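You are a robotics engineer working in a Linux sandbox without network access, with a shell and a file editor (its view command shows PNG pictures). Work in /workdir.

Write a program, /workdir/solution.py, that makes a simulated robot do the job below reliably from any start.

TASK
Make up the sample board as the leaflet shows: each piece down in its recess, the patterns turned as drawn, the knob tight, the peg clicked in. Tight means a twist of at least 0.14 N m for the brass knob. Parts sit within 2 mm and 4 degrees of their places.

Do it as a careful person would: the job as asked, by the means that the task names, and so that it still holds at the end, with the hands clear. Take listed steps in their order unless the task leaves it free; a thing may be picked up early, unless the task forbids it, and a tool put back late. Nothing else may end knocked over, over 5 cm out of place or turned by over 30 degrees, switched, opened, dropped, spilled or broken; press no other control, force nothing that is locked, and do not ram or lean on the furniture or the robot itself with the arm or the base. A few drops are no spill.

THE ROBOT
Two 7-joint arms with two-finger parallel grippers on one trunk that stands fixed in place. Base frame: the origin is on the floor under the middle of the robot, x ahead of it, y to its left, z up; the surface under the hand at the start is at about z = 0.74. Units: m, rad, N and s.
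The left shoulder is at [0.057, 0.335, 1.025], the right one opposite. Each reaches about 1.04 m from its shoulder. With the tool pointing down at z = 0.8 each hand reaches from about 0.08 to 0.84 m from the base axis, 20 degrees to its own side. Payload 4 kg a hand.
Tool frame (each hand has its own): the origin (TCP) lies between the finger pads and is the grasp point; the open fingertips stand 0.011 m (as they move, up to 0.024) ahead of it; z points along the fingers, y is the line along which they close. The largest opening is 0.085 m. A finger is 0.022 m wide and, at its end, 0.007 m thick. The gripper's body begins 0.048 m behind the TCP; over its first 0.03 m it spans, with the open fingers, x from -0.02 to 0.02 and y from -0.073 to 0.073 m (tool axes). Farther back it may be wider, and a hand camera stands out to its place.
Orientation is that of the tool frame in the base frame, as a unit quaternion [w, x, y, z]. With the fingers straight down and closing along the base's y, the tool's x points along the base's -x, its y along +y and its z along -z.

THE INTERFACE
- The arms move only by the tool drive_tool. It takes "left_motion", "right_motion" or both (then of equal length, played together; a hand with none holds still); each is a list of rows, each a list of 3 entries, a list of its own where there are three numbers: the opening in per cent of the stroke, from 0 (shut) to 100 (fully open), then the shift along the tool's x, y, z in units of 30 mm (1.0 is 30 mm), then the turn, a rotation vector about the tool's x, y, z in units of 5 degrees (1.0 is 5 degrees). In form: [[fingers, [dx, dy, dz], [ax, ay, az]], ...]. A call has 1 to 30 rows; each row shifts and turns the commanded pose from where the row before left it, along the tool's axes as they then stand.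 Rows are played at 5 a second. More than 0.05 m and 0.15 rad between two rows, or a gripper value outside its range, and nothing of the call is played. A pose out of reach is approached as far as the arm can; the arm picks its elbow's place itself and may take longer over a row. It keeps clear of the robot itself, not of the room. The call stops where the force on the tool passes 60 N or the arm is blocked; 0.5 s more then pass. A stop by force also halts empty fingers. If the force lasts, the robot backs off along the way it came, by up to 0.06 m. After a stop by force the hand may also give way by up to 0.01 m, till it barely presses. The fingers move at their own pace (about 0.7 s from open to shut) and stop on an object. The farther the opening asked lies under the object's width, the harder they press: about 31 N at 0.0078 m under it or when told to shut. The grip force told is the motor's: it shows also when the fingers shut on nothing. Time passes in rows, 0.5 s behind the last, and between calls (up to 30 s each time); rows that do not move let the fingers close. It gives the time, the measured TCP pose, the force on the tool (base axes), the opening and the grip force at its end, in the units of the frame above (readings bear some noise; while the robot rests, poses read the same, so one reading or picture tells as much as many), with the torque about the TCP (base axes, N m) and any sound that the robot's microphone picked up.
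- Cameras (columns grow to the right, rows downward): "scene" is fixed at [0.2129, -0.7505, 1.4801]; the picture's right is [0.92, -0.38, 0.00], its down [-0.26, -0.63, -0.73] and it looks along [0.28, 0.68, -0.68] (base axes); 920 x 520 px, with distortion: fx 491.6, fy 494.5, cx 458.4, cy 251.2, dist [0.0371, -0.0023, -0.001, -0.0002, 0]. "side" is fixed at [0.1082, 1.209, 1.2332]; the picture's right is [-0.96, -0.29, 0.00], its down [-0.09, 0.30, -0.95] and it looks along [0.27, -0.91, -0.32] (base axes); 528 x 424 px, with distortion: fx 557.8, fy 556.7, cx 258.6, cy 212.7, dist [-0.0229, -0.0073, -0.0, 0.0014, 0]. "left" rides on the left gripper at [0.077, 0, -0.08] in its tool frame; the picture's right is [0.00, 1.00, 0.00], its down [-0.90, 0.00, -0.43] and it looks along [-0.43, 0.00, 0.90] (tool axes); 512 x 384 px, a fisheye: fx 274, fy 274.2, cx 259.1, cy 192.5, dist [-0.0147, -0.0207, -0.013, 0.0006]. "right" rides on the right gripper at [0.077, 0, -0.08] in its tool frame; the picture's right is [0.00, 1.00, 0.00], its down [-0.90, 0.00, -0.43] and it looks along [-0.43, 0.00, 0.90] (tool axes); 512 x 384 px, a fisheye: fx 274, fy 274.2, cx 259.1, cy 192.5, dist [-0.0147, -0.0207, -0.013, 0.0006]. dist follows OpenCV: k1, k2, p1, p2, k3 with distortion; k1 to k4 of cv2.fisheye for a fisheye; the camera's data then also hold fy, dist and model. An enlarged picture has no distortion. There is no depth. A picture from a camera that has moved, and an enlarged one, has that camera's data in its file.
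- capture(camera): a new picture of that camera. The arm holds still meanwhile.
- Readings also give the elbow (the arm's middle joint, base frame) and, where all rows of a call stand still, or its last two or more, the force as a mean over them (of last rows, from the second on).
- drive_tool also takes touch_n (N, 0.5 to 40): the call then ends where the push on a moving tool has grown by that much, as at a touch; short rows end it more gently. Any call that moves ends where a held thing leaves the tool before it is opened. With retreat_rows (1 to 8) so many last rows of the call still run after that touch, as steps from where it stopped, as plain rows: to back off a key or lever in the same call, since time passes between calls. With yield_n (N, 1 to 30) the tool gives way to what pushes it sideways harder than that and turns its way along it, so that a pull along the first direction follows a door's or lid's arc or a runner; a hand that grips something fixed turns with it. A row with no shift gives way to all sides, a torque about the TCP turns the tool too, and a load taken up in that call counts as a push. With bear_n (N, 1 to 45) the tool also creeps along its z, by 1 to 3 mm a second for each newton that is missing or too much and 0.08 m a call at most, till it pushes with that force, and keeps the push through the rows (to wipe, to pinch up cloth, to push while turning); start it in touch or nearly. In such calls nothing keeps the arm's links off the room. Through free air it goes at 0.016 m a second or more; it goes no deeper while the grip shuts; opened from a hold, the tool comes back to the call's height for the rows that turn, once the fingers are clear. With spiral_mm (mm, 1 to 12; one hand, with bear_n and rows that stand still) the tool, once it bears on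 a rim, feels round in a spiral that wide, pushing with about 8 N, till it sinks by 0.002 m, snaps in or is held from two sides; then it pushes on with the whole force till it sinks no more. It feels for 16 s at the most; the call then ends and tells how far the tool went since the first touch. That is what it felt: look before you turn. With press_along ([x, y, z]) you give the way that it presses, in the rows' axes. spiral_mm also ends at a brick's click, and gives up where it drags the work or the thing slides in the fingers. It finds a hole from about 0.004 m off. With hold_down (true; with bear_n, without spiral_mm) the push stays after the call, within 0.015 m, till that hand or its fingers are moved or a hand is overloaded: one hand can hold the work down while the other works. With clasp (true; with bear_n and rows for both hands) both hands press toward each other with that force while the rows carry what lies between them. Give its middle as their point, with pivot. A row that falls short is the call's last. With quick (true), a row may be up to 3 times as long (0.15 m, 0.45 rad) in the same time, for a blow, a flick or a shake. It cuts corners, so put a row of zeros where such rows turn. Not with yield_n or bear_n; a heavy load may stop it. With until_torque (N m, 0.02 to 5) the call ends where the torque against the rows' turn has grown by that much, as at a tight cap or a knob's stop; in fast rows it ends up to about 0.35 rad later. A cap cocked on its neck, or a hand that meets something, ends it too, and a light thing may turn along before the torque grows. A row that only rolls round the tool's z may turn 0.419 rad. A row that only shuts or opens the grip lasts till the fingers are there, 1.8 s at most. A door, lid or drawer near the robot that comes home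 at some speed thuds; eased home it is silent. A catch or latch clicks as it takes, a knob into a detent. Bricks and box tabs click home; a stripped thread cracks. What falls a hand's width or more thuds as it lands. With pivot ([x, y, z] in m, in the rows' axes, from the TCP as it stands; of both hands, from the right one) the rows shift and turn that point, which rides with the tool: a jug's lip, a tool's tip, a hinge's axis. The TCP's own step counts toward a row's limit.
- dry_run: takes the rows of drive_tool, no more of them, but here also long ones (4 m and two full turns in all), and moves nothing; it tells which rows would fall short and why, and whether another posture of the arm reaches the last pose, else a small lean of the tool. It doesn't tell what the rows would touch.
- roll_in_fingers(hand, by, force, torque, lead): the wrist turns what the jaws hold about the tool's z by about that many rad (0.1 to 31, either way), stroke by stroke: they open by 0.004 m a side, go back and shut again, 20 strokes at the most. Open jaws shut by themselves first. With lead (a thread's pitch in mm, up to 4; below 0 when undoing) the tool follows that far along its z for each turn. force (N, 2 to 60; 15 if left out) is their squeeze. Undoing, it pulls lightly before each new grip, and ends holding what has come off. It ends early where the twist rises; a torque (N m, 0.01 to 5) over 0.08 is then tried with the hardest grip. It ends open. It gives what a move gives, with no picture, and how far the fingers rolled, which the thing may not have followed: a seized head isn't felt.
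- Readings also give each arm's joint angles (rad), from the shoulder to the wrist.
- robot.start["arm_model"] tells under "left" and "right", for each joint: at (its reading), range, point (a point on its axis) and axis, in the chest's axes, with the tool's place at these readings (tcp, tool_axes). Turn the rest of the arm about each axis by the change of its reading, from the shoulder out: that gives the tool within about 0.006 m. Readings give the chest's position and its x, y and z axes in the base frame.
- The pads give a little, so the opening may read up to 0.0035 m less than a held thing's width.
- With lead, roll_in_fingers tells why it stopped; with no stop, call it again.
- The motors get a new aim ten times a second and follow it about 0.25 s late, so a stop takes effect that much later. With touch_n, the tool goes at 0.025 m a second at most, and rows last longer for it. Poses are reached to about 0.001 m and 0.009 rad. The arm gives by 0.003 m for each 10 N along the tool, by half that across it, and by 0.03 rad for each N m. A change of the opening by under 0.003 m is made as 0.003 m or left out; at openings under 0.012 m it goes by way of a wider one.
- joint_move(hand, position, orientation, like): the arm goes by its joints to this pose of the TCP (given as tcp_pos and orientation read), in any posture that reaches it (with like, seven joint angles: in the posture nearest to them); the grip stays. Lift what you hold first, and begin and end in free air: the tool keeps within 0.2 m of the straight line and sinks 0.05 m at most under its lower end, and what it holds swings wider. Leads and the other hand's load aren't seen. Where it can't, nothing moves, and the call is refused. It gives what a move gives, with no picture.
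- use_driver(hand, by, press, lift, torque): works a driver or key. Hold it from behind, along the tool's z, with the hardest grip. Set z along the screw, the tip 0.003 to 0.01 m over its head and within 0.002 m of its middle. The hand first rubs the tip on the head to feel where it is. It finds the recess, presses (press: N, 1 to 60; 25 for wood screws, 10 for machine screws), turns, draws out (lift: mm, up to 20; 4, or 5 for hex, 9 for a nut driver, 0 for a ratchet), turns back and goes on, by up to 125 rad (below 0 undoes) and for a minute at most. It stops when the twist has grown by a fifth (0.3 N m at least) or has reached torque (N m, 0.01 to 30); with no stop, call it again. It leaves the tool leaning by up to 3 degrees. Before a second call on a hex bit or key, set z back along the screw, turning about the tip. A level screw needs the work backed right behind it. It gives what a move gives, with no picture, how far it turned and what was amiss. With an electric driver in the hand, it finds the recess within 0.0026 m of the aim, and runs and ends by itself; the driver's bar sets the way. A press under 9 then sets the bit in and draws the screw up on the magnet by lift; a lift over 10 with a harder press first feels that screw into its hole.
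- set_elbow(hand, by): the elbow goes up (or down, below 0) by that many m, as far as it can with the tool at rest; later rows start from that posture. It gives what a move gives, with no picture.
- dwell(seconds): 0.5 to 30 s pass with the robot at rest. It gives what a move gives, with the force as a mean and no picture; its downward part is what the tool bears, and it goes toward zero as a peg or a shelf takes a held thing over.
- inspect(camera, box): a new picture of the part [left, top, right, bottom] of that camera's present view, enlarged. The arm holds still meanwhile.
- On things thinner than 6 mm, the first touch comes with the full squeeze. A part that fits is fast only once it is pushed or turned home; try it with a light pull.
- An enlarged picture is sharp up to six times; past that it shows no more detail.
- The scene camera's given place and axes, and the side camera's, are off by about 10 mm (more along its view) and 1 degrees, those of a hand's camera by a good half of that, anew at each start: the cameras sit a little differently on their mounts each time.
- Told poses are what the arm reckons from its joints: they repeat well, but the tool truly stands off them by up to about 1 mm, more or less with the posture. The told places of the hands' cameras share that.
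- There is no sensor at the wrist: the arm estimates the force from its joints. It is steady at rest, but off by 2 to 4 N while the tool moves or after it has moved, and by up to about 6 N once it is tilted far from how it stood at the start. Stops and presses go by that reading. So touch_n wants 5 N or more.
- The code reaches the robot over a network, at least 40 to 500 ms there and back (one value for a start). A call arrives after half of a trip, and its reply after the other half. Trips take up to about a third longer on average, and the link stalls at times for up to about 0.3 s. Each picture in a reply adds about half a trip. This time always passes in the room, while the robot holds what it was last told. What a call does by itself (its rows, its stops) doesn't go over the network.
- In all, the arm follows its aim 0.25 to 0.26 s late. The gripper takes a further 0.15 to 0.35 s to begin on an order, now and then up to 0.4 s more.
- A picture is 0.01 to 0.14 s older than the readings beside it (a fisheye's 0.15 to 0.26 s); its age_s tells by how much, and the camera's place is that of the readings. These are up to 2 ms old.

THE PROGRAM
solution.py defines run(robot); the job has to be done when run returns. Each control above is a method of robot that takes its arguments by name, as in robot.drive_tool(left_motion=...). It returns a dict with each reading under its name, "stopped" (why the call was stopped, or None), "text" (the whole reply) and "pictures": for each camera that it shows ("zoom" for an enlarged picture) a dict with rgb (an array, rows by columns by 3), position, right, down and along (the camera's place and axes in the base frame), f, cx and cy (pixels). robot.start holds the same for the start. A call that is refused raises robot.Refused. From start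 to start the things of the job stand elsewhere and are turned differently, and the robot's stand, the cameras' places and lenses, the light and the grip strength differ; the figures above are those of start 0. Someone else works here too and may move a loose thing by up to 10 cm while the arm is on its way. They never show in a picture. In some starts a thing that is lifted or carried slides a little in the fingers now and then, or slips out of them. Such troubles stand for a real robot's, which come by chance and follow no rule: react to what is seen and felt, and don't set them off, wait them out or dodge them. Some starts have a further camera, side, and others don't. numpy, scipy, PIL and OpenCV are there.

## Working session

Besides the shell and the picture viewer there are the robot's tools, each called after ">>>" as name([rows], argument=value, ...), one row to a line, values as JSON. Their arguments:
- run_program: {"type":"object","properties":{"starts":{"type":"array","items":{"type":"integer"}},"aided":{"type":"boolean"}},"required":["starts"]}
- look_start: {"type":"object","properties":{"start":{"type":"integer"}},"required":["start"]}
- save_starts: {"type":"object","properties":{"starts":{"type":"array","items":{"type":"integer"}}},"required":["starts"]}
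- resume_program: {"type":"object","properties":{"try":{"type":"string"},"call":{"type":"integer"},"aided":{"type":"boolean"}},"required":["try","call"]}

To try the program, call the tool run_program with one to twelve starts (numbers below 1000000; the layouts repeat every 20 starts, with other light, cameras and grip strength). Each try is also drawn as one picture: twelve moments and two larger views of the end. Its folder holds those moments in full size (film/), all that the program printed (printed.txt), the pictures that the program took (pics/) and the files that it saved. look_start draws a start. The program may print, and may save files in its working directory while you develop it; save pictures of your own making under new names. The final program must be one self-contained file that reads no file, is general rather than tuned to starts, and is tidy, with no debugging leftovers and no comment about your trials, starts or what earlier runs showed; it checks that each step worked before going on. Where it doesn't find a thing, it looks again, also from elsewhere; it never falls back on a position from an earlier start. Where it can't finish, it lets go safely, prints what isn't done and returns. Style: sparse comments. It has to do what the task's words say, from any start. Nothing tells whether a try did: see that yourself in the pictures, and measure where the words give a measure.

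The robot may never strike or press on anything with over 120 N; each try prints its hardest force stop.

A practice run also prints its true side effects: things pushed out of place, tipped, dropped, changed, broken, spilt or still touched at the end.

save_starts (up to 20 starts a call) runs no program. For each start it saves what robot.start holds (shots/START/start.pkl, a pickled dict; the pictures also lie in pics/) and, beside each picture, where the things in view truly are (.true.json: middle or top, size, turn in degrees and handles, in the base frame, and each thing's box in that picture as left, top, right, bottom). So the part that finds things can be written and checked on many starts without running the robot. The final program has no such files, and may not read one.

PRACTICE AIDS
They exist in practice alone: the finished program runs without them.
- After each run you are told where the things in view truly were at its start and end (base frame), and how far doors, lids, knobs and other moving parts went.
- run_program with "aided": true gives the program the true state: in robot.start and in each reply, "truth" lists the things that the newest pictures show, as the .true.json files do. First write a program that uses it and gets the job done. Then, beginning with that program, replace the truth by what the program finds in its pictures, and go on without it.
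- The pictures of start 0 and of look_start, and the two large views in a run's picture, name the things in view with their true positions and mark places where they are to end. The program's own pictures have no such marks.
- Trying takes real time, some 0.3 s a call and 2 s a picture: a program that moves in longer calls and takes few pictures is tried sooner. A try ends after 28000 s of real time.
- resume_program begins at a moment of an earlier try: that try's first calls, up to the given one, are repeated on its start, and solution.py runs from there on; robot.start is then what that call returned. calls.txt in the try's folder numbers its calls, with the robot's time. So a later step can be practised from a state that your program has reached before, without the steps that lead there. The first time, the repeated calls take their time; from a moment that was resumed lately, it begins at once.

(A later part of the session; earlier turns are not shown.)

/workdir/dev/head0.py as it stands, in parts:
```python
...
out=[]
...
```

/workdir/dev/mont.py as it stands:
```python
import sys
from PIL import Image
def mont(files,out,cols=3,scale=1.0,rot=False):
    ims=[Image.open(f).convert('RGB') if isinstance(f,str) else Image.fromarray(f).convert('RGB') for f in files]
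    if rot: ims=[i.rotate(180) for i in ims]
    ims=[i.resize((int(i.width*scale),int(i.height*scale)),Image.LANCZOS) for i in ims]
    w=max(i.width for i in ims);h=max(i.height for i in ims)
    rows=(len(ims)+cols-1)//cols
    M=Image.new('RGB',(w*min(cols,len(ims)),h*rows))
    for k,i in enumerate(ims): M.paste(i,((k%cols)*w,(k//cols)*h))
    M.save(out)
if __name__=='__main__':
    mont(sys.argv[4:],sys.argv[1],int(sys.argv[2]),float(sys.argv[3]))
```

View /workdir/pics/a.png

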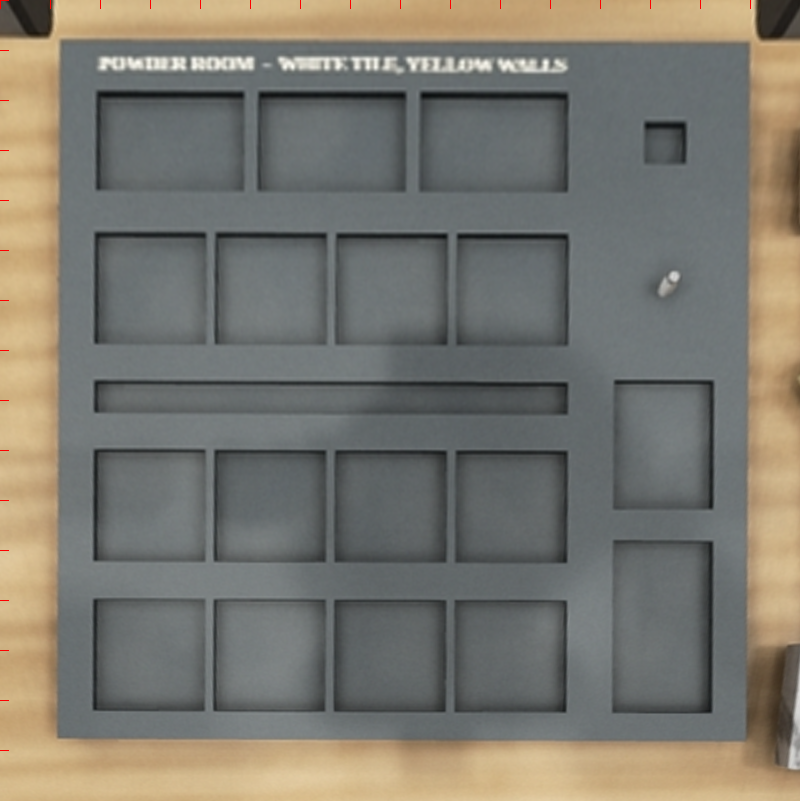

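>>> run_program(starts=[0], aided=true)

```text
start 0: the program ran to its end; ended at 104 s after 89 calls; force stops 0; side effects: none; picture: runs/004_start0/film.png
truly, at the start (base frame, m): sample board middle [0.488, -0.01, 0.755], turned -90.0 degrees; white tile middle [0.327, 0.384, 0.753], turned -4.0 degrees; white tile middle [0.368, -0.323, 0.755], turned -90.0 degrees; white tile middle [0.534, 0.296, 0.755], turned 166.0 degrees; white tile middle [0.435, -0.34, 0.755], turned -65.0 degrees; white tile middle [0.451, 0.305, 0.755], turned -169.0 degrees; white tile middle [0.429, -0.453, 0.755], turned 21.0 degrees; white tile middle [0.393, 0.426, 0.755], turned 10.0 degrees; white tile middle [0.502, -0.327, 0.755], turned 85.0 degrees; brass trim middle [0.6, 0.271, 0.755], turned 102.0 degrees; patterned tile middle [0.341, 0.252, 0.755], turned 128.0 degrees; patterned tile middle [0.339, -0.403, 0.755], turned -105.0 degrees; patterned tile middle [0.424, 0.213, 0.755], turned 11.0 degrees; patterned tile middle [0.584, -0.201, 0.755], turned -90.0 degrees; cream paint sample middle [0.498, -0.213, 0.755], turned 125.0 degrees; yellow paint sample middle [0.529, 0.206, 0.755], turned -179.0 degrees
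truly, at the end (base frame, m): sample board middle [0.488, -0.01, 0.755], turned -90.0 degrees; white tile middle [0.327, 0.384, 0.753], turned -4.0 degrees; white tile middle [0.368, -0.323, 0.755], turned -90.0 degrees; white tile middle [0.534, 0.296, 0.755], turned 166.0 degrees; white tile middle [0.435, -0.34, 0.755], turned -65.0 degrees; white tile middle [0.451, 0.305, 0.755], turned -169.0 degrees; white tile middle [0.429, -0.453, 0.755], turned 21.0 degrees; white tile middle [0.393, 0.426, 0.755], turned 10.0 degrees; white tile middle [0.502, -0.327, 0.755], turned 85.0 degrees; brass trim middle [0.6, 0.271, 0.755], turned 102.0 degrees; patterned tile middle [0.341, 0.252, 0.755], turned 128.0 degrees; patterned tile middle [0.339, -0.403, 0.755], turned -105.0 degrees; patterned tile middle [0.424, 0.213, 0.755], turned 11.0 degrees; patterned tile middle [0.584, -0.201, 0.755], turned -90.0 degrees; cream paint sample middle [0.498, -0.213, 0.755], turned 125.0 degrees; yellow paint sample middle [0.529, 0.206, 0.755], turned -179.0 degrees
.7 |  -0.3  -0.0  -0.8  -2.8  -0.0  -5.7
step 3 1
 -0.2   0.0   3.1  -1.4   1.4  -5.7 |  -0.1  -0.0  -0.6  -2.8  -0.0  -5.7
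 -0.2  -0.1   2.9  -1.4   1.4  -5.7 |  -0.1  -0.0  -0.8  -2.8  -0.0  -5.7
 -0.4  -0.2   3.1  -1.4   1.4  -5.7 |  -0.3  -0.1  -1.4  -2.8  -0.0  -5.7
 -0.3  -0.2   2.5  -1.4   1.4  -5.7 |  -0.5  -0.1  -1.1  -2.8  -0.0  -5.7
step 0.3 1
 -0.5  -0.2  -0.6  -2.8  -0.0  -5.7 |  -0.5  -0.1  -0.6  -2.8  -0.0  -5.7
 -0.5  -0.1  -0.7  -2.8  -0.0  -5.7 |  -0.5  -0.1  -0.7  -2.8  -0.0  -5.7
 -0.5  -0.1  -0.7  -2.8  -0.0  -5.7 |  -0.5  -0.2  -0.7  -2.8  -0.0  -5.7
 -0.5  -0.2  -0.7  -2.8  -0.0  -5.7 |  -0.5  -0.2  -0.7  -2.8  -0.0  -5.7
lateral 0.3
 -0.5  -0.1  -0.7  -2.8  -0.0  -5.7 |  -0.5  -0.1  -0.7  -2.8  -0.0  -5.7
  0.8   0.3  -0.8  -2.8  -0.0  -5.7 |   0.7   0.3  -0.8  -2.8  -0.0  -5.7
  0.8   0.3  -0.9  -2.8  -0.0  -5.7 |   2.1  -0.3  -0.9  -2.8  -0.0  -5.7
  1.9  -0.3  -0.8  -2.8  -0.0  -5.7 |   1.9  -0.3  -0.8  -2.8  -0.0  -5.7
  1.9  -0.3  -0.8  -2.8  -0.0  -5.7 |   1.9  -0.3  -0.8  -2.8  -0.0  -5.7
  0.8  -0.5  -0.6  -2.8  -0.0  -5.7 |   0.9  -0.5  -0.7  -2.8  -0.0  -5.7
  0.7   0.4  -0.8  -2.8  -0.0  -5.7 |   0.7   0.3  -0.8  -2.8  -0.0  -5.7
 -0.5   0.2  -0.8  -2.8  -0.0  -5.7 |  -0.4   0.2  -0.8  -2.8  -0.0  -5.7
turn 0.25deg
 -0.4   0.2  -0.8  -2.8   0.0   5.7 |  -0.4   0.2  -0.8  -2.8   0.0   2.8
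 -0.4   0.2  -0.8  -2.8   0.0  14.1 |  -0.4   0.2  -0.8  -2.8   0.0  12.7
 -0.4   0.2  -0.8  -2.8   0.0  22.6 |  -0.4   0.2  -0.9  -2.8   0.0  19.8
0.0851
0.0471
0.0173
[ 0.56   -0.1191  0.7826] [-1.3  1.4  1.4] stopped in row 12 (right hand): the force on the tool changed by as much as was asked; the commanded pose now lies on the row's line, as far along as the tool got
[ 0.5602 -0.1191  0.7826] [-1.   1.4  0.8]
[ 0.3798 -0.0289  0.7827] [0.5 1.3 1.8] stopped in row 12 (right hand): the force on the tool changed by as much as was asked; the commanded pose now lies on the row's line, as far along as the tool got
[ 0.3798 -0.029   0.7827] [0.6 1.5 1.3]
[ 0.5499 -0.2802  0.7726] [-0.1  1.5  0.4] stopped in row 17 (right hand): the force on the tool changed by as much as was asked; the commanded pose now lies on the row's line, as far along as the tool got
[ 0.5499 -0.2803  0.7726] [ 0.   1.5 -0.1]
[ 0.6797 -0.2497  0.7639] [-0.2  1.6  1.3] stopped in row 21 (right hand): the force on the tool changed by as much as was asked; the commanded pose now lies on the row's line, as far along as the tool got
[ 0.6799 -0.2497  0.7639] [0.3 1.7 0.7]
```

```bash
cd /workdir; head -34 runs/004*/printed.txt; python3 -c "
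import sys,pickle,glob; sys.path.insert(0,'/workdir/dev')
from mont import mont
o=pickle.load(open(glob.glob('runs/004*/out.pkl')[0],'rb'))
mont([x['pic']['rgb'] for x in o],'/workdir/pics/b.png',3,0.9,True)"
```

```text
step 20 1
 -0.9  -0.3  19.3  -1.4   1.4  -2.8 |  -0.6   0.2  -0.3  -2.8  -0.0  -5.7
 -0.6  -0.4  19.8  -1.4  -1.4  -5.7 |  -0.2   0.4  -0.6  -2.8  -0.0  -5.7
 -0.0  -0.2  19.7  -1.4   1.4  -5.7 |  -0.8   0.4  -1.5  -2.8  -0.0  -5.7
 -0.4  -0.4  19.6  -1.4   1.4  -5.7 |  -0.1  -0.1  -0.9  -2.8  -0.0  -5.7
step 20 8
 -0.3  -0.1  19.4  -1.4   1.4  -5.7 |  -0.5   0.1  -0.6  -2.8  -0.0  -5.7
 -0.4   0.3  19.4  -1.4   1.4  -5.7 |  -0.2   0.4  -1.2  -2.8  -0.0  -5.7
 -0.5   0.3  19.2  -1.4   1.4  -5.7 |  -0.1   0.5  -0.2  -2.8  -0.0  -5.7
 -0.3  -0.0  19.4  -1.4   1.4  -5.7 |  -0.3  -0.0  -0.8  -2.8  -0.0  -5.7
step 3 1
 -0.2   0.0   3.1  -1.4   1.4  -5.7 |  -0.1  -0.0  -0.6  -2.8  -0.0  -5.7
 -0.2  -0.1   2.9  -1.4   1.4  -5.7 |  -0.1  -0.0  -0.8  -2.8  -0.0  -5.7
 -0.4  -0.2   3.1  -1.4   1.4  -5.7 |  -0.3  -0.1  -1.4  -2.8  -0.0  -5.7
 -0.3  -0.2   2.5  -1.4   1.4  -5.7 |  -0.5  -0.1  -1.1  -2.8  -0.0  -5.7
step 0.3 1
 -0.5  -0.2  -0.6  -2.8  -0.0  -5.7 |  -0.5  -0.1  -0.6  -2.8  -0.0  -5.7
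 -0.5  -0.1  -0.7  -2.8  -0.0  -5.7 |  -0.5  -0.1  -0.7  -2.8  -0.0  -5.7
 -0.5  -0.1  -0.7  -2.8  -0.0  -5.7 |  -0.5  -0.2  -0.7  -2.8  -0.0  -5.7
 -0.5  -0.2  -0.7  -2.8  -0.0  -5.7 |  -0.5  -0.2  -0.7  -2.8  -0.0  -5.7
lateral 0.3
 -0.5  -0.1  -0.7  -2.8  -0.0  -5.7 |  -0.5  -0.1  -0.7  -2.8  -0.0  -5.7
  0.8   0.3  -0.8  -2.8  -0.0  -5.7 |   0.7   0.3  -0.8  -2.8  -0.0  -5.7
  0.8   0.3  -0.9  -2.8  -0.0  -5.7 |   2.1  -0.3  -0.9  -2.8  -0.0  -5.7
  1.9  -0.3  -0.8  -2.8  -0.0  -5.7 |   1.9  -0.3  -0.8  -2.8  -0.0  -5.7
  1.9  -0.3  -0.8  -2.8  -0.0  -5.7 |   1.9  -0.3  -0.8  -2.8  -0.0  -5.7
  0.8  -0.5  -0.6  -2.8  -0.0  -5.7 |   0.9  -0.5  -0.7  -2.8  -0.0  -5.7
  0.7   0.4  -0.8  -2.8  -0.0  -5.7 |   0.7   0.3  -0.8  -2.8  -0.0  -5.7
 -0.5   0.2  -0.8  -2.8  -0.0  -5.7 |  -0.4   0.2  -0.8  -2.8  -0.0  -5.7
turn 0.25deg
 -0.4   0.2  -0.8  -2.8   0.0   5.7 |  -0.4   0.2  -0.8  -2.8   0.0   2.8
 -0.4   0.2  -0.8  -2.8   0.0  14.1 |  -0.4   0.2  -0.8  -2.8   0.0  12.7
 -0.4   0.2  -0.8  -2.8   0.0  22.6 |  -0.4   0.2  -0.9  -2.8   0.0  19.8
0.0851
```

View /workdir/pics/b.png

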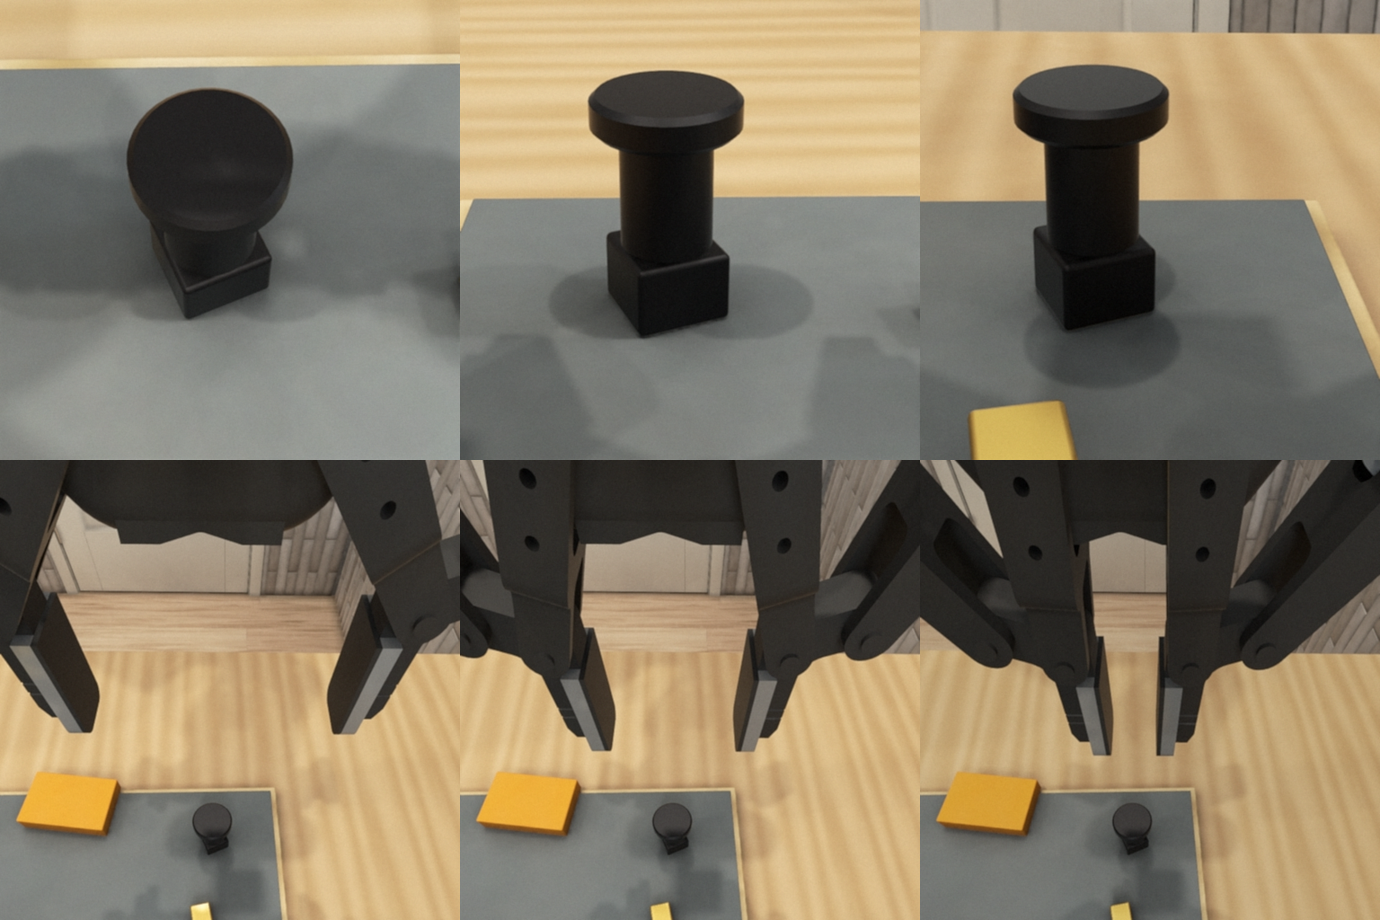

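```bash
cd /workdir; cat > dev/t2.py <<'EOF'
import sys,pickle,glob
import numpy as np, cv2
from scipy.spatial.transform import Rotation as Rot
from scipy.optimize import least_squares
np.set_printoptions(precision=2,suppress=True,linewidth=160)
o=pickle.load(open(glob.glob('runs/003*/out.pkl')[0],'rb'))[:16]
def pose(R,p):
    T=np.eye(4);T[:3,:3]=R;T[:3,3]=p;return T
def twist(x): return pose(Rot.from_rotvec(x[3:]).as_matrix(),x[:3])
V=[]
for e in o:
    c=e['pic'];T=pose(Rot.from_matrix(np.column_stack([c['right'],c['down'],c['along']])).as_matrix(),c['position'])
    g=cv2.GaussianBlur(c['rgb'].astype(np.float32).mean(2),(0,0),0.6)
    V.append(dict(T=T,f=c['f'],c=np.array([c['cx'],c['cy']]),g=g,rgb=c['rgb']))
rec=[(u,103.5,61.4,41.4) for u in(-97,-30,37)]+[(u,v,46.4,46.4) for v in(42,-48,-110) for u in(-105,-55,-5,45)]+[(-30,-3,196.4,13.4),(108,-22.5,41.4,53.4),(108,-98,41.4,71.4),(108,103.5,17.4,17.4),(0,0,286,290)]
rec=np.array(rec)
idx=[];S=[];N=[]
for i,r in enumerate(rec):
    for ax in(0,1):
        for s in(-1,1):
            for t in np.linspace(-.4,.4,max(5,int(r[3-ax]/5))):
                q=[0,0];q[ax]=s*.5;q[1-ax]=t;n=[0,0,0];n[ax]=s
                idx.append(i);S.append(q);N.append(n)
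idx=np.array(idx);S=np.array(S);N=np.array(N,float)
def pts(rec): return np.c_[(rec[idx,:2]+S*rec[idx,2:])/1000,np.zeros(len(idx))]
def proj(v,T,P):
    Q=(P-T[:3,3])@T[:3,:3];return Q[:,:2]/Q[:,2:]*v['f']+v['c'],Q[:,2]
x=np.zeros(12+6*len(V)+rec.size)
def unpack(x):
    fix=twist(x[:6]/1000);B=pose(Rot.from_rotvec([0,0,-np.pi/2]).as_matrix(),[.488,-.01,.759])@twist(x[6:12]/1000)
    Ts=[np.linalg.inv(B)@v['T']@fix@twist(x[12+6*i:18+6*i]/1000) for i,v in enumerate(V)]
    return Ts,rec+x[-rec.size:].reshape(rec.shape)
for it,(rng,nv,sv,sg) in enumerate([(10,4,.01,.01),(6,4,.01,.01),(3,12,.01,.01),(2,12,.01,.01),(1.5,16,.01,.01),(1.2,16,.01,.01),(1,16,1,1),(0.8,16,1,1)]):
    Ts,r=unpack(x);P=pts(r);M=[]
    for v,T in list(zip(V,Ts))[:nv]:
        uv,z=proj(v,T,P);t=proj(v,T,P+1e-4*np.cross([0,0,1],N))[0]-uv;t/=np.linalg.norm(t,axis=1)[:,None];n=np.c_[-t[:,1],t[:,0]]
        n*=np.sign(((proj(v,T,P+1e-4*N)[0]-uv)*n).sum(1))[:,None]
        k=rng*1e-3*v['f']/np.median(z);s=np.arange(-k,k,.25)
        g=uv[:,None]+n[:,None]*s[None,:,None]
        pr=cv2.remap(v['g'],g[...,0].astype('f4'),g[...,1].astype('f4'),cv2.INTER_CUBIC)
        d=cv2.GaussianBlur(np.gradient(pr,axis=1),(9,1),1.5);j=d.argmax(1)
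        facing=((T[:3,3]-P)*N).sum(1)>0
        outer=idx==len(rec)-1
        ok=(g.min((1,2))>2)&(g.max((1,2))<509)&(d.max(1)>.6)&(j>0)&(j<len(s)-1)&~(outer&facing)&(z>0)
        M.append((ok,uv+n*s[j][:,None],n,facing))
    def res(x,split=False):
        Ts,r=unpack(x);P=pts(r);out=[]
        for v,T,(ok,q,n,_) in zip(V,Ts,M):
            uv,z=proj(v,T,P[ok]);out.append(((uv-q[ok])*n[ok]).sum(1)*z/v['f']*1000/.15)
        if split: return out
        return np.concatenate(out+[x[:6]/10,x[6:12]/[10,10,.01,3,3,50],x[12:-rec.size]/sv,x[-rec.size:-4]/sg,x[-4:]/.001])
    free=np.arange(12) if sv<.1 else np.arange(len(x))
    for _ in range(4):
        r0=res(x);J=np.array([(res(x+np.eye(len(x))[i]*1e-3)-r0)/1e-3 for i in free]).T
        w=1/np.sqrt(1+(r0*.15/(rng/4))**2);w[-len(x):]=1
        x[free]-=np.linalg.lstsq(J*w[:,None],r0*w,rcond=None)[0]
    print(it,x[:12],'\n   ',np.array([np.median(abs(a))*.15 if len(a) else 0 for a in res(x,True)]))
print(x[12:-rec.size].reshape(-1,6)[:12]);print(unpack(x)[1])
rs=res(x,True)
print('near',np.array([np.median(a[m[3][m[0]]])*.15 for a,m in zip(rs[:12],M)]));print('far',np.array([np.median(a[~m[3][m[0]]])*.15 for a,m in zip(rs[:12],M)]))
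pickle.dump(x[:12],open('dev/fix0.pkl','wb'))
EOF
time python3 dev/t2.py
```

```text
0 [  30.36    1.49  -11.29    1.68 -111.34  237.69   -0.02   -1.44    0.     -2.19    5.19 -266.88] 
    [0.47 0.43 0.85 0.73]
1 [  26.16    1.03  -13.53    3.97  -94.22  203.93   -0.45   -1.56    0.     -2.41    1.53 -228.75] 
    [0.19 0.22 0.21 0.34]
2 [  25.5     1.2   -13.62    4.72  -92.14  201.19   -0.46   -1.56    0.     -2.65    1.77 -225.5 ] 
    [0.15 0.18 0.19 0.29 0.46 0.46 0.33 2.04 1.89 1.11 2.5  1.89]
3 [  25.39    1.1   -13.62    4.46  -91.82  201.15   -0.44   -1.56    0.     -2.52    1.77 -225.45] 
    [0.21 0.21 0.2  0.29 0.23 0.45 0.25 0.91 0.66 1.11 1.22 0.46]
4 [  25.35    1.    -13.6     4.24  -91.69  201.02   -0.43   -1.55    0.     -2.57    1.62 -225.38] 
    [0.22 0.21 0.15 0.32 0.17 0.47 0.25 0.74 0.42 1.2  0.75 0.38 0.19 0.99 0.   0.  ]
5 [  25.31    1.05  -13.55    4.4   -91.47  200.04   -0.41   -1.55    0.     -2.55    2.14 -224.69] 
    [0.14 0.14 0.17 0.34 0.23 0.55 0.21 0.6  0.37 1.09 0.3  0.29 0.18 0.2  0.   0.  ]
6 [  22.55    0.61  -13.65    3.8   -79.37  174.51   -0.19   -1.55   -0.     -2.74    1.27 -196.67] 
    [0.08 0.1  0.09 0.11 0.09 0.08 0.04 0.1  0.36 0.37 0.31 0.04 0.02 0.03 0.   0.  ]
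7 [  22.47    0.59  -13.69    3.73  -78.8   173.55   -0.2    -1.59   -0.     -2.85    1.67 -195.3 ] 
    [0.1  0.1  0.1  0.1  0.06 0.05 0.05 0.19 0.24 0.04 0.34 0.07 0.02 0.12 0.   0.  ]
[[-0.21 -0.24 -0.12  0.29 -1.06  0.02]
 [-0.81  0.34 -0.05  1.21 -0.14 -0.03]
 [-0.03 -0.5  -0.05 -0.46 -0.38 -1.95]
 [ 0.11 -1.03 -0.08 -0.39 -1.77  1.8 ]
 [ 2.9   1.17  0.74 -0.02  1.11 -1.19]
 [-2.66  0.05 -0.08 -0.4  -0.05 -1.32]
 [ 2.09  0.99  1.36 -0.18  1.33  3.2 ]
 [-1.21 -1.58  0.24  0.42 -0.2   0.11]
 [-2.35 -1.37  0.    0.33 -0.53  0.1 ]
 [ 2.56  1.58 -3.07 -0.94  0.81 -0.08]
 [-1.74 -1.6  -0.26  0.6  -0.51  0.11]
 [ 1.59  0.58  1.31 -0.16  0.61  0.94]]
[[ -96.87  102.83   61.58   41.88]
 [ -29.97  102.84   61.76   41.82]
 [  36.96  102.85   61.57   41.79]
 [-104.84   41.92   46.67   46.88]
 [ -54.93   41.93   46.64   46.78]
 [  -5.01   41.92   46.75   46.91]
 [  44.95   41.94   46.64   46.77]
 [-104.83  -48.04   46.75   46.83]
 [ -54.87  -48.08   46.7    46.76]
 [  -5.04  -48.04   46.73   46.71]
 [  44.95  -48.01   46.78   46.78]
 [-104.84 -109.95   46.63   46.61]
 [ -54.95 -109.88   46.79   46.83]
 [  -4.98 -109.96   46.79   46.66]
 [  44.94 -109.92   46.8    46.68]
 [ -29.98   -3.08  196.36   13.74]
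 [ 107.87  -22.05   41.66   53.91]
 [ 107.9   -97.43   41.71   71.82]
 [ 107.92  102.89   17.42   17.63]
 [  -0.      0.    286.    290.  ]]
near [ 0.06  0.03  0.05  0.   -0.17   nan   nan  0.17   nan  0.01  0.08   nan]
far [ 0.   -0.02  0.02 -0.    0.02 -0.    0.04 -0.02  0.01  0.02  0.36 -0.01]
numpy/_core/fromnumeric.py:3860: RuntimeWarning: Mean of empty slice.
  return _methods._mean(a, axis=axis, dtype=dtype,
numpy/_core/_methods.py:144: RuntimeWarning: invalid value encountered in scalar divide
  ret = ret.dtype.type(ret / rcount)

real	0m2.517s
user	0m3.959s
sys	0m0.141s
```

```bash
cd /workdir; sed -i 's/w\[-len(x):\]=1/w*=(.01 if it<2 else .15);w[-len(x):]=1/; s/(1,16,1,1),(0.8,16,1,1)/(1,16,1,10),(0.8,16,1,10)/' dev/t2.py; python3 dev/t2.py 2>&1 | tail -42
```

```text
4 [  0.51  -1.1  -14.88   5.71   2.52  -2.93  -0.18  -1.06   0.    -2.32   1.6   -0.21] 
    [0.25 0.2  0.24 0.38 1.24 0.14 0.34 0.22 0.44 0.17 0.35 0.63 0.   0.18 0.   0.4 ]
5 [  0.42  -1.08 -14.87   5.8    2.78  -2.91  -0.16  -1.04  -0.    -2.2    1.54  -0.38] 
    [0.31 0.13 0.19 0.36 0.82 0.18 0.33 0.2  0.38 0.15 0.29 0.53 0.   0.18 0.   0.39]
6 [  0.12  -1.63 -14.63   4.25   3.59  -3.17  -0.18  -0.89  -0.    -2.19   0.72  -0.38] 
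    [0.08 0.08 0.1  0.15 0.07 0.05 0.17 0.07 0.08 0.04 0.09 0.06 0.   0.06 0.   0.05]
7 [  0.05  -1.68 -14.62   4.17   3.84  -2.84  -0.15  -0.86  -0.    -1.67   0.84  -0.64] 
    [0.1  0.09 0.12 0.13 0.09 0.06 0.18 0.06 0.07 0.05 0.1  0.06 0.   0.08 0.   0.03]
[[ 0.09  0.28  0.04 -0.41 -0.23  0.24]
 [-0.03 -0.06 -0.25  0.07  0.03  0.23]
 [ 0.11 -0.3  -0.21  0.09  0.38 -1.08]
 [-0.39 -0.4   0.15  0.23 -0.65  1.38]
 [ 0.   -0.83  1.02  0.25 -0.02 -0.14]
 [ 0.02  0.17 -0.31 -0.14  0.06 -0.44]
 [ 0.3   0.29  0.01 -0.12 -0.23  1.33]
 [-0.03  0.41  1.01 -0.02  0.04 -0.11]
 [-0.35 -0.14 -0.14  0.08  0.24 -0.99]
 [ 0.21  0.11 -0.72  0.1   0.19 -0.06]
 [ 0.78  0.29 -1.02 -0.01  0.46 -0.72]
 [-0.87  0.42  0.38 -0.09 -0.27  0.34]]
[[ -96.92  102.81   61.5    41.71]
 [ -30.04  102.82   61.7    41.78]
 [  36.97  102.87   61.51   41.69]
 [-104.89   41.97   46.64   46.82]
 [ -54.98   41.96   46.71   46.83]
 [  -4.99   41.93   46.7    46.71]
 [  44.95   41.92   46.62   46.73]
 [-104.91  -48.02   46.67   46.79]
 [ -54.94  -47.99   46.67   46.64]
 [  -5.03  -47.98   46.65   46.65]
 [  44.93  -47.99   46.65   46.73]
 [-104.88 -109.96   46.63   46.73]
 [ -54.95 -109.87   46.71   46.71]
 [  -5.02 -109.89   46.68   46.69]
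 [  44.95 -109.86   46.74   46.7 ]
 [ -30.     -3.07  196.41   13.69]
 [ 107.9   -22.01   41.64   53.76]
 [ 107.89  -97.4    41.73   71.77]
 [ 107.96  102.93   17.53   17.57]
 [  -0.      0.    286.    290.  ]]
near [-0.01 -0.05 -0.05 -0.01  0.04  0.06  0.02  0.04  0.02 -0.01  0.1   0.01]
far [-0.02 -0.06 -0.01 -0.06  0.    0.03  0.03  0.04  0.02  0.05  0.08 -0.02]
```

```bash
cd /workdir; cat > dev/p1_geometry.py <<'EOF'
"""Makes up the sample board: finds the parts with the hand cameras and fits them step by step."""
import itertools

import cv2
import numpy as np
from scipy.optimize import least_squares, linear_sum_assignment
from scipy.spatial import ConvexHull
from scipy.spatial.transform import Rotation

MM = 1e-3
DEG = np.pi / 180
X, Y, Z = np.eye(3)


# ---------------------------------------------------------------- geometry

def pose(rotation=np.eye(3), place=(0, 0, 0)):
    T = np.eye(4)
    T[:3, :3], T[:3, 3] = rotation, place
    return T


def shift(x=0.0, y=0.0, z=0.0):
    return pose(place=(x, y, z))


def turn(vector):
    return pose(cv2.Rodrigues(np.array(vector, float))[0])


def rotvec(T):
    return Rotation.from_matrix(T[:3, :3]).as_rotvec()


def inv(T):
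    return pose(T[:3, :3].T, -T[:3, :3].T @ T[:3, 3])


def apply(T, points):
    return np.asarray(points) @ T[:3, :3].T + T[:3, 3]


def norm(v):
    return np.linalg.norm(v, axis=-1)


def unit(v):
    return v / (norm(v)[..., None] + 1e-12)


def wrap(angle, period=2 * np.pi):
    return (angle + period / 2) % period - period / 2


def heading(v):
    return np.arctan2(v[1], v[0])


def compass(angle):
    return np.array([np.cos(angle), np.sin(angle), 0.0])


def swing(a, b):
    """Shortest rotation vector that takes direction a to direction b."""
    axis = np.cross(a, b)
    return unit(axis) * np.arctan2(norm(axis), a @ b)


def tilt(T):
    return np.arccos(np.clip(T[2, 2], -1, 1))


def nudged(T, step):
    """T shifted by step[:3] and turned about its own origin by step[3:], in base axes."""
    return pose(turn(step[3:])[:3, :3] @ T[:3, :3], T[:3, 3] + step[:3])


def block(xs, ys, zs):
    return np.array(list(itertools.product(xs, ys, zs)), float) * MM


def slab(length, width, height):
    return block(*[(-s / 2, s / 2) for s in (length, width, height)])


def lathed(*rings):
    angles = np.arange(28) * np.pi / 14
    return np.array([(r * np.cos(a), r * np.sin(a), z) for r, z in rings for a in angles]) * MM


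class Solid:
    """A union of convex parts, with points sampled along their edges."""
    lit_outside = False

    def __init__(self, *parts, spacing=2.5 * MM):
        self.parts = parts
        self.corners = np.vstack(parts)
        self.size = np.ptp(self.corners, axis=0)
        self.planes, samples = [], []
        for index, vertices in enumerate(parts):
            hull = ConvexHull(vertices)
            self.planes.append(np.unique(hull.equations.round(6), axis=0))
            for a, neighbours in enumerate(hull.neighbors):
                for b in neighbours[neighbours > a]:
                    na, nb = hull.equations[[a, b], :3]
                    if na @ nb < 0.9999:
                        p, q = vertices[np.intersect1d(hull.simplices[a], hull.simplices[b])]
                        n = max(1, int(norm(q - p) / spacing))
                        samples += [np.r_[p + (q - p) * (k + 0.5) / n, unit(q - p), na, nb, index] for k in range(n)]
        self.points, self.tangents, self.na, self.nb, owner = np.split(np.array(samples), [3, 6, 9, 12], axis=1)
        self.owner = owner.ravel()
        self.sharp = (self.na * self.nb).sum(1) < 0.8

    def hides(self, eye, points, owner=-1):
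        """Which points lie behind the solid as seen from the eye (all in its own frame)."""
        hidden = np.zeros(len(points), bool)
        for index, planes in enumerate(self.planes):
            start = points @ planes[:, :3].T + planes[:, 3] + 0.05 * MM
            rate = (eye - points) @ planes[:, :3].T + 1e-12
            at = -start / rate
            enter = np.where(rate < 0, at, 0).max(1)
            leave = np.where(rate > 0, at, 1).min(1)
            hidden |= (enter < leave) & (owner != index)
        return hidden

    def edges(self, eye):
        ray = eye - self.points
        a, b = (ray * self.na).sum(1) > 0, (ray * self.nb).sum(1) > 0
        keep = np.flatnonzero((a != b) | (a & self.sharp))
        if len(self.parts) > 1:
            keep = keep[~self.hides(eye, self.points[keep], self.owner[keep])]
        return self.points[keep], self.tangents[keep]

    def distance(self, points):
        return np.min([(points @ p[:, :3].T + p[:, 3]).max(1) for p in self.planes], axis=0)


class Rims:
    """The rims of rectangular recesses in the plane z = 0; they are darker inside."""
    lit_outside = True

    def __init__(self, rectangles):
        self.outlines = [np.array([(u + a * w / 2, v + b * h / 2, 0) for a, b in ((-1, -1), (1, -1), (1, 1), (-1, 1))]) * MM
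                         for u, v, w, h in rectangles]
        samples = []
        for outline in self.outlines:
            for p, q in zip(outline, np.roll(outline, -1, axis=0)):
                along = np.linspace(0.1, 0.9, max(6, int(norm(q - p) / (5 * MM))))
                samples += [np.r_[p + (q - p) * t, unit(q - p)] for t in along]
        self.points, self.tangents = np.hsplit(np.array(samples), 2)

    def edges(self, eye):
        return self.points, self.tangents


# ---------------------------------------------------------------- the hand's shape

STROKE = 85 * MM
DOWN = turn(np.pi * Y)
MOUNT = pose(np.array([[0, 1, 0], [-0.90259, 0, -0.43051], [-0.43051, 0, 0.90259]]).T, (0.077, 0, -0.08))
FINGER = Solid(np.vstack([block((-11.5, 11.5), (-0.5, 7.5), (0.5,)), block((-11.5, 11.5), (-0.5, 13), (-19,)),
                          block((-11.5, 11.5), (-0.5, 16), (-38,))]),
               np.vstack([block((-14, 14), (3, 22), (-36,)), block((-20, 20), (1, 34), (-48, -62))]), spacing=4 * MM)
PALM = Solid(block((-21, 21), (-66, 66), (-48, -80)), lathed((38, -72), (48, -110), (48, -330)),
             block((40, 108), (-28, 28), (-72, -135)), spacing=15 * MM)


def tip_length(opening):
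    """How far the fingertips stand ahead of the TCP; they swing on links."""
    return np.sqrt(0.0571 ** 2 - (opening / 2 - 0.0058) ** 2) - 0.033


def hand_solids(tool, opening):
    finger = shift(0, opening / 2, tip_length(opening))
    return [(FINGER, tool @ finger), (FINGER, tool @ turn(np.pi * Z) @ finger), (PALM, tool)]


EOF
cat > dev/p2_kit.py <<'EOF'
# ---------------------------------------------------------------- the kit (mm; u right and v up in the leaflet's plan)

BOARD_HEIGHT, RECESS_DEPTH, MAT_HEIGHT, STUD_HEIGHT = 19 * MM, 5 * MM, 9 * MM, 12 * MM
BOARD = Solid(block((-143, 143), (-145, 145), (-19, 0)), spacing=0.02)
TILE, PAINT = Solid(slab(45, 45, 12)), Solid(slab(60, 40, 12))
SHAPES = {
    "white": TILE, "patterned": TILE, "cream": PAINT, "yellow": PAINT, "orange": PAINT,
    "trim": Solid(slab(195, 12, 12), spacing=3.9 * MM),
    "marble": Solid(slab(52, 40, 12)),
    "wood": Solid(slab(70, 40, 12)),
    "knob": Solid(lathed((12, 0), (14, 2), (14, 12), (12, 14)), lathed((8, -14), (8, 0)), spacing=1.6 * MM),
    "peg": Solid(lathed((13, 13), (13, 19)), lathed((8, -7), (8, 13)), block((-8, 8), (-8, 8), (-19, -7)),
                 spacing=1.6 * MM),
}
COLUMNS = (-105, -55, -5, 45)
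RIMS = Rims([(u, 103, 61.7, 41.7) for u in (-97, -30, 37)]
            + [(u, v, 46.7, 46.7) for v in (42, -48, -110) for u in COLUMNS]
            + [(-30, -3, 196.6, 13.7), (108, -22, 41.7, 53.7), (108, -97.5, 41.7, 71.7), (108, 103, 17.6, 17.6)])


EOF
cat > dev/p3_vision.py <<'EOF'
# ---------------------------------------------------------------- pictures

class View:
    """A picture, its camera, and the solids (the hand's own fingers) that stand in it."""

    def __init__(self, picture, correction=np.eye(4), blockers=()):
        axes = np.column_stack([picture[k] for k in ("right", "down", "along")])
        self.told = pose(Rotation.from_matrix(axes).as_matrix(), picture["position"])
        self.T = self.told @ correction
        self.blockers = list(blockers)
        self.rgb = np.asarray(picture["rgb"], np.uint8)
        self.f = picture["f"]
        self.focal = np.array([self.f, picture.get("fy", self.f)])
        self.centre = np.array([picture["cx"], picture["cy"]])
        self.model, self.dist = picture.get("model"), picture.get("dist")
        self.extent = np.array(self.rgb.shape[1::-1])
        self.cache = {}

    @property
    def eye(self):
        return self.T[:3, 3]

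    def pixels(self, local):
        """Pixels of points given in the camera's own frame."""
        xy, depth = local[..., :2], np.maximum(local[..., 2], 1e-4)
        radius = norm(xy) + 1e-12
        out = radius / depth
        if self.model == "fisheye":
            angle = np.arctan(out)
            out = np.where(angle < 1.0, angle * np.polyval([*self.dist[::-1], 1], angle ** 2), 9.0)
        elif self.model:
            out = out * np.polyval([self.dist[1], self.dist[0], 1], np.minimum(out, 1.5) ** 2)
        return xy * (out / radius)[..., None] * self.focal + self.centre

    def project(self, points):
        return self.pixels((points - self.eye) @ self.T[:3, :3])

    def within(self, uv, margin=2):
        return ((uv > margin) & (uv < self.extent - 1 - margin)).all(-1)

    def unblocked(self, points, others=()):
        free = self.within(self.project(points))
        for solid, T in itertools.chain(self.blockers, others):
            back = inv(T)
            free[free] = ~solid.hides(apply(back, self.eye), apply(back, points[free]))
        return free

    def outline(self, solids):
        mask = np.zeros(self.rgb.shape[:2], np.uint8)
        for solid, T in solids:
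            for part in solid.parts:
                points = apply(T, part)
                if ((points - self.eye) @ self.T[:3, 2]).min() > 5 * MM:
                    hull = cv2.convexHull(np.round(self.project(points) * 4).astype(np.int32))
                    cv2.fillConvexPoly(mask, hull, 1, shift=2)
        return mask

    def clear(self):
        """1 where the hand itself is not in the picture."""
        if "clear" not in self.cache:
            grow = 2 * int(self.f * 0.008) + 3
            self.cache["clear"] = 1 - cv2.dilate(self.outline(self.blockers), np.ones((grow, grow), np.uint8))
        return self.cache["clear"]

    def sees(self, points):
        uv = self.project(points)
        return self.within(uv) & (sample(self.clear(), uv) > 0)

    def lab(self):
        if "lab" not in self.cache:
            self.cache["lab"] = cv2.cvtColor(self.rgb.astype(np.float32) / 255, cv2.COLOR_RGB2Lab)
        return self.cache["lab"]

    def gradients(self, level):
        """Channels: the colour gradient at twice its angle (2), and the lightness gradient (2)."""
        if level not in self.cache:
            blurred = cv2.GaussianBlur(self.lab(), (0, 0), 0.7 * 2 ** level)
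            gx, gy = (cv2.Scharr(blurred, -1, a, 1 - a, scale=1.6 ** level / 32) for a in (1, 0))
            self.cache[level] = np.dstack([(gx * gx - gy * gy).sum(2), 2 * (gx * gy).sum(2), gx[..., 0], gy[..., 0]])
        return self.cache[level]


def sample(image, uv):
    grid = np.asarray(uv, np.float32).reshape(len(uv), -1, 2)
    return cv2.remap(image, grid, None, cv2.INTER_LINEAR).reshape(uv.shape[:-1] + image.shape[2:])


def raster(T, half_x, half_y, step):
    """Points of a grid in the plane z = 0 of T; rows run along its y, columns along its x."""
    xs, ys = (np.arange(-round(h / step), round(h / step) + 1) * step for h in (half_x, half_y))
    return apply(T, np.dstack(np.meshgrid(xs, ys, [0.0])))


def match_edges(shape, T, view, reach, others):
    """Looks across each visible model edge for a picture edge: Jacobian rows, offsets (m), strengths (0 to 1)."""
    points, tangents = shape.edges(apply(inv(T), view.eye))
    points, tangents = apply(T, points), tangents @ T[:3, :3].T
    keep = view.sees(points) if len(points) else np.zeros(0, bool)
    for solid, place in others:
        back = inv(place)
        keep[keep] = ~solid.hides(apply(back, view.eye), apply(back, points[keep]))
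    points, tangents = points[keep], tangents[keep]
    if len(points) < 6:
        return np.zeros((0, 6)), np.zeros(0), np.zeros(0)
    across = np.cross(unit(points - view.eye), tangents)
    weight = norm(across)
    across = unit(across)
    uv = view.project(points)
    along = unit(view.project(points + 1e-4 * tangents) - uv)
    normal = along[:, ::-1] * (1, -1)
    scale = ((view.project(points + 1e-4 * across) - uv) * normal).sum(1) / 1e-4
    normal *= np.sign(scale)[:, None]
    scale = np.abs(scale) + 1e-6
    span = max(reach * np.median(scale), 2.5)
    steps = np.linspace(-span, span, 21)
    level = int(np.clip(np.log2(span / 5), 0, 2))
    g = sample(view.gradients(level), uv[:, None] + normal[:, None] * steps[:, None])
    nx, ny = normal[:, :1], normal[:, 1:]
    if shape.lit_outside:
        response = 4 * np.maximum(g[..., 2] * nx + g[..., 3] * ny, 0)
    else:
        response = np.sqrt(np.maximum(g[..., 0] * (nx * nx - ny * ny) + g[..., 1] * 2 * nx * ny, 0))
    before, middle, after = response[:, :-2], response[:, 1:-1], response[:, 2:]
    strength = (middle >= before) * (middle > after) * middle ** 2 / (middle ** 2 + 2.0 ** 2)
    best = (np.arange(len(points)), (strength * (1 - 0.5 * (steps[1:-1] / span) ** 2)).argmax(1))
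    bend = np.minimum(before[best] + after[best] - 2 * middle[best], -1e-6)
    found = steps[1:-1][best[1]] + np.clip((before[best] - after[best]) / (2 * bend), -0.5, 0.5) * span / 10
    jacobian = np.hstack([across, np.cross(points - T[:3, 3], across)])
    long_enough = weight > 0.3
    return jacobian[long_enough], (found / scale)[long_enough], strength[best][long_enough]


FREE = (0.02, 0.02, 0.02, 0.5, 0.5, 0.5)
LEVEL = (0.02, 0.02, 1e-5, 1e-4, 1e-4, 0.5)


def fit(shape, start, views, reaches, slack=FREE, others=(), axes=np.eye(4)):
    """Pulls a shape's edges onto the pictures' edges; returns its pose and the share of edges found.

    slack: how far the pose is expected to lie from start, along and about the given axes."""
    T, total, support = start, np.zeros(6), 0.0
    prior = np.kron(np.eye(2), axes[:3, :3].T) / np.array(slack)[:, None]
    prior = prior.T @ prior
    for reach in np.array(reaches) * MM:
        J, offset, strength = map(np.concatenate, zip(*[match_edges(shape, T, v, reach, others) for v in views]))
        if len(offset) < 15:
            return start, 0.0
        step = np.zeros(6)
        for width in (0.6 * reach, 0.35 * reach, 0.25 * reach):
            w = strength / (1 + ((offset - J @ step) / width) ** 2) ** 2 / (3 * width) ** 2
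            step = np.linalg.solve((J.T * w) @ J + prior, (J.T * w) @ offset - prior @ total)
        T, total = nudged(T, step), total + step
        support = np.mean(strength * np.exp(-0.5 * ((offset - J @ step) / (0.7 * MM)) ** 2))
    return T, support


def find_board(view, guess, span, yaws):
    """Matches the pattern of recesses within span of a guess; returns the pose in this view and its support."""
    step = 2.5 * MM
    frame = shift(*guess[:3, 3])
    points = raster(frame, span + 0.2, span + 0.2, step / 2)
    uv = view.project(points)
    lab = sample(view.lab(), uv)
    grey = view.within(uv) & (sample(view.clear(), uv) > 0) & (lab[..., 2] < 14) & (lab[..., 0] < 72)
    grey = cv2.erode(grey.astype(np.uint8), np.ones((7, 7), np.uint8))
    lines = np.minimum(cv2.morphologyEx(lab[..., 0], cv2.MORPH_BLACKHAT, np.ones((9, 9), np.uint8)), 8)
    lines = cv2.GaussianBlur(np.where(grey, lines, -1).astype(np.float32), (0, 0), 1.5)[::2, ::2]
    matches = []
    for yaw, scale in itertools.product(heading(guess[:3, 0]) + np.array(yaws) * DEG, (0.95, 1, 1.05)):
        template = np.zeros((161, 161), np.float32)
        for outline in RIMS.outlines:
            corners = apply(turn(yaw * Z), outline)[:, :2] * scale / step + 80
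            cv2.polylines(template, [np.round(corners * 8).astype(np.int32)], True, 1, shift=3)
        template = cv2.GaussianBlur(template, (0, 0), 1) - 0.85 * cv2.GaussianBlur(template, (0, 0), 5)
        _, score, _, (column, row) = cv2.minMaxLoc(cv2.matchTemplate(lines, template, cv2.TM_CCORR))
        centre = view.eye + (points[2 * (row + 80), 2 * (column + 80)] - view.eye) / scale
        matches.append((score / scale, shift(*centre) @ turn(yaw * Z)))
    matches.sort(key=lambda m: -m[0])
    fits = [fit(RIMS, T, [view], (8, 6, 4, 3, 2, 1.5, 1), (0.02, 0.02, 0.02, 0.02, 0.02, 0.1)) for _, T in matches[:4]]
    return max(fits, key=lambda f: f[1])


EOF
cat > dev/lib.py <<'EOF'
import glob,sys,pickle,json,time
for _f in sorted(glob.glob('/workdir/dev/p[0-9]*_*.py')): exec(compile(open(_f).read(),_f,'exec'))
sys.path.insert(0,'/workdir/dev')
from mont import mont
np.set_printoptions(precision=2,suppress=True,linewidth=170)
def truth(s):
    seen={}
    for f in glob.glob(f'/workdir/shots/{s%20}/pics/*.true.json'):
        for t in json.load(open(f))['things']: seen[(t['name'],tuple(t['centre']))]=t
    return list(seen.values())
def draw(view,items,im=None,k=1):
    im=cv2.resize(view.rgb,None,fx=k,fy=k,interpolation=cv2.INTER_CUBIC) if im is None else im
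    for it in items:
        shape,T=it[:2];col=it[2] if len(it)>2 else (255,0,0)
        p,_=shape.edges(apply(inv(T),view.eye))
        for u,v in (view.project(apply(T,p))+.5)*k-.5:
            if 0<=u<im.shape[1]-1 and 0<=v<im.shape[0]-1: cv2.circle(im,(int(round(u)),int(round(v))),1 if k>1 or view.f>600 else 0,col,-1)
    return im
EOF
cat > dev/t3.py <<'EOF'
from lib import *
for s in range(20):
    st=pickle.load(open(f'/workdir/shots/{s}/start.pkl','rb'));b=[t for t in truth(s) if t['name']=='sample board'][0]
    out=[];t=time.time()
    for c in ('left','right','scene'):
        v=View(st['pictures'][c])
        T,sup=find_board(v,shift(.5,0,.759)@turn(-np.pi/2*Z),.25,range(-40,41,4))
        out.append('%s %.2f %s %.1f'%(c,sup,np.round((T[:3,3]-[*b['centre'][:2],.759])*1000),heading(T[:3,0])/DEG-b['yaw']))
    print(s,' | '.join(out),round(time.time()-t,1))
EOF
cd dev; export OMP_NUM_THREADS=1 OPENBLAS_NUM_THREADS=1; python3 t3.py
```

```text
0 left 0.64 [ 3.  8. -5.] 0.1 | right 0.74 [  7.  -3. -11.] -0.3 | scene 0.60 [ 0. -2. -5.] -0.1 0.7
1 left 0.65 [-1. -2. -3.] -0.9 | right 0.72 [-4.  1. 10.] -0.9 | scene 0.57 [-19. -25.   0.] -0.1 0.6
2 left 0.56 [ 0.  6. -3.] -0.7 | right 0.70 [ 4. -3.  2.] -0.6 | scene 0.59 [14. -4. 17.] 0.4 0.6
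3 left 0.48 [-10.   2.   2.] 0.5 | right 0.64 [-4.  0.  7.] 0.4 | scene 0.21 [34.  8. 16.] 1.0 0.6
4 left 0.60 [4. 1. 2.] 0.1 | right 0.65 [ 2.  1. -6.] 0.1 | scene 0.51 [-38.   8.  13.] -1.0 0.6
5 left 0.64 [-8.  1. 12.] -0.4 | right 0.69 [-2. -3.  5.] -0.1 | scene 0.62 [11.  2. -4.] -0.5 0.6
6 left 0.54 [6. 1. 7.] 0.4 | right 0.70 [-9.  7.  3.] -0.3 | scene 0.52 [ 0.  1. 23.] -0.7 0.6
7 left 0.62 [ 1. -5.  1.] 0.4 | right 0.59 [ -9.  -3. -10.] 0.3 | scene 0.31 [-12.   2.   3.] 0.1 0.6
8 left 0.73 [-4. -1.  5.] 0.7 | right 0.73 [ 1. -3. -3.] -0.1 | scene 0.68 [ -7. -11.   6.] 0.1 0.6
9 left 0.63 [ 7.  7. -2.] 0.2 | right 0.59 [-2.  6. -1.] -0.2 | scene 0.71 [13. -4. 13.] -0.8 0.6
10 left 0.68 [-0. -4. -1.] -0.1 | right 0.67 [-6. -1.  5.] -0.4 | scene 0.68 [ 6. 11.  1.] 0.6 0.6
11 left 0.50 [-7.  4.  6.] -0.1 | right 0.73 [ 4. -5. -5.] -0.6 | scene 0.62 [13. 22.  1.] -0.4 0.6
12 left 0.59 [-14.   0.  12.] -1.2 | right 0.84 [-1.  2. -4.] 0.1 | scene 0.78 [ -1.   7. -13.] -0.1 0.6
13 left 0.73 [-7.  9. -7.] 0.1 | right 0.62 [-5. -3. 10.] -0.1 | scene 0.57 [ -4. -24.  -2.] 0.2 0.6
14 left 0.75 [ -0.   1. -11.] -0.9 | right 0.79 [-6.  2.  4.] -0.6 | scene 0.65 [-21.  -9.   9.] -0.4 0.6
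15 left 0.67 [-5.  2.  3.] 0.1 | right 0.67 [ 5. -1.  7.] 0.6 | scene 0.71 [ 18. -13.   3.] 0.7 0.6
16 left 0.50 [  2.  -6. -17.] -0.1 | right 0.59 [-2. -4.  6.] -0.4 | scene 0.45 [  3. -25.  15.] -0.2 0.6
17 left 0.61 [-6. -2.  9.] 0.3 | right 0.66 [13.  3. -6.] 0.3 | scene 0.63 [-4. -8. 10.] -0.4 0.6
18 left 0.68 [-10.  -5.  16.] -0.2 | right 0.69 [-3.  3. -1.] -0.2 | scene 0.55 [-10.   1.  -5.] 0.2 0.6
19 left 0.46 [  2.   3. -13.] -0.0 | right 0.63 [-5. -0. -7.] 0.1 | scene 0.65 [ 26.  21. -36.] -0.6 0.6
```

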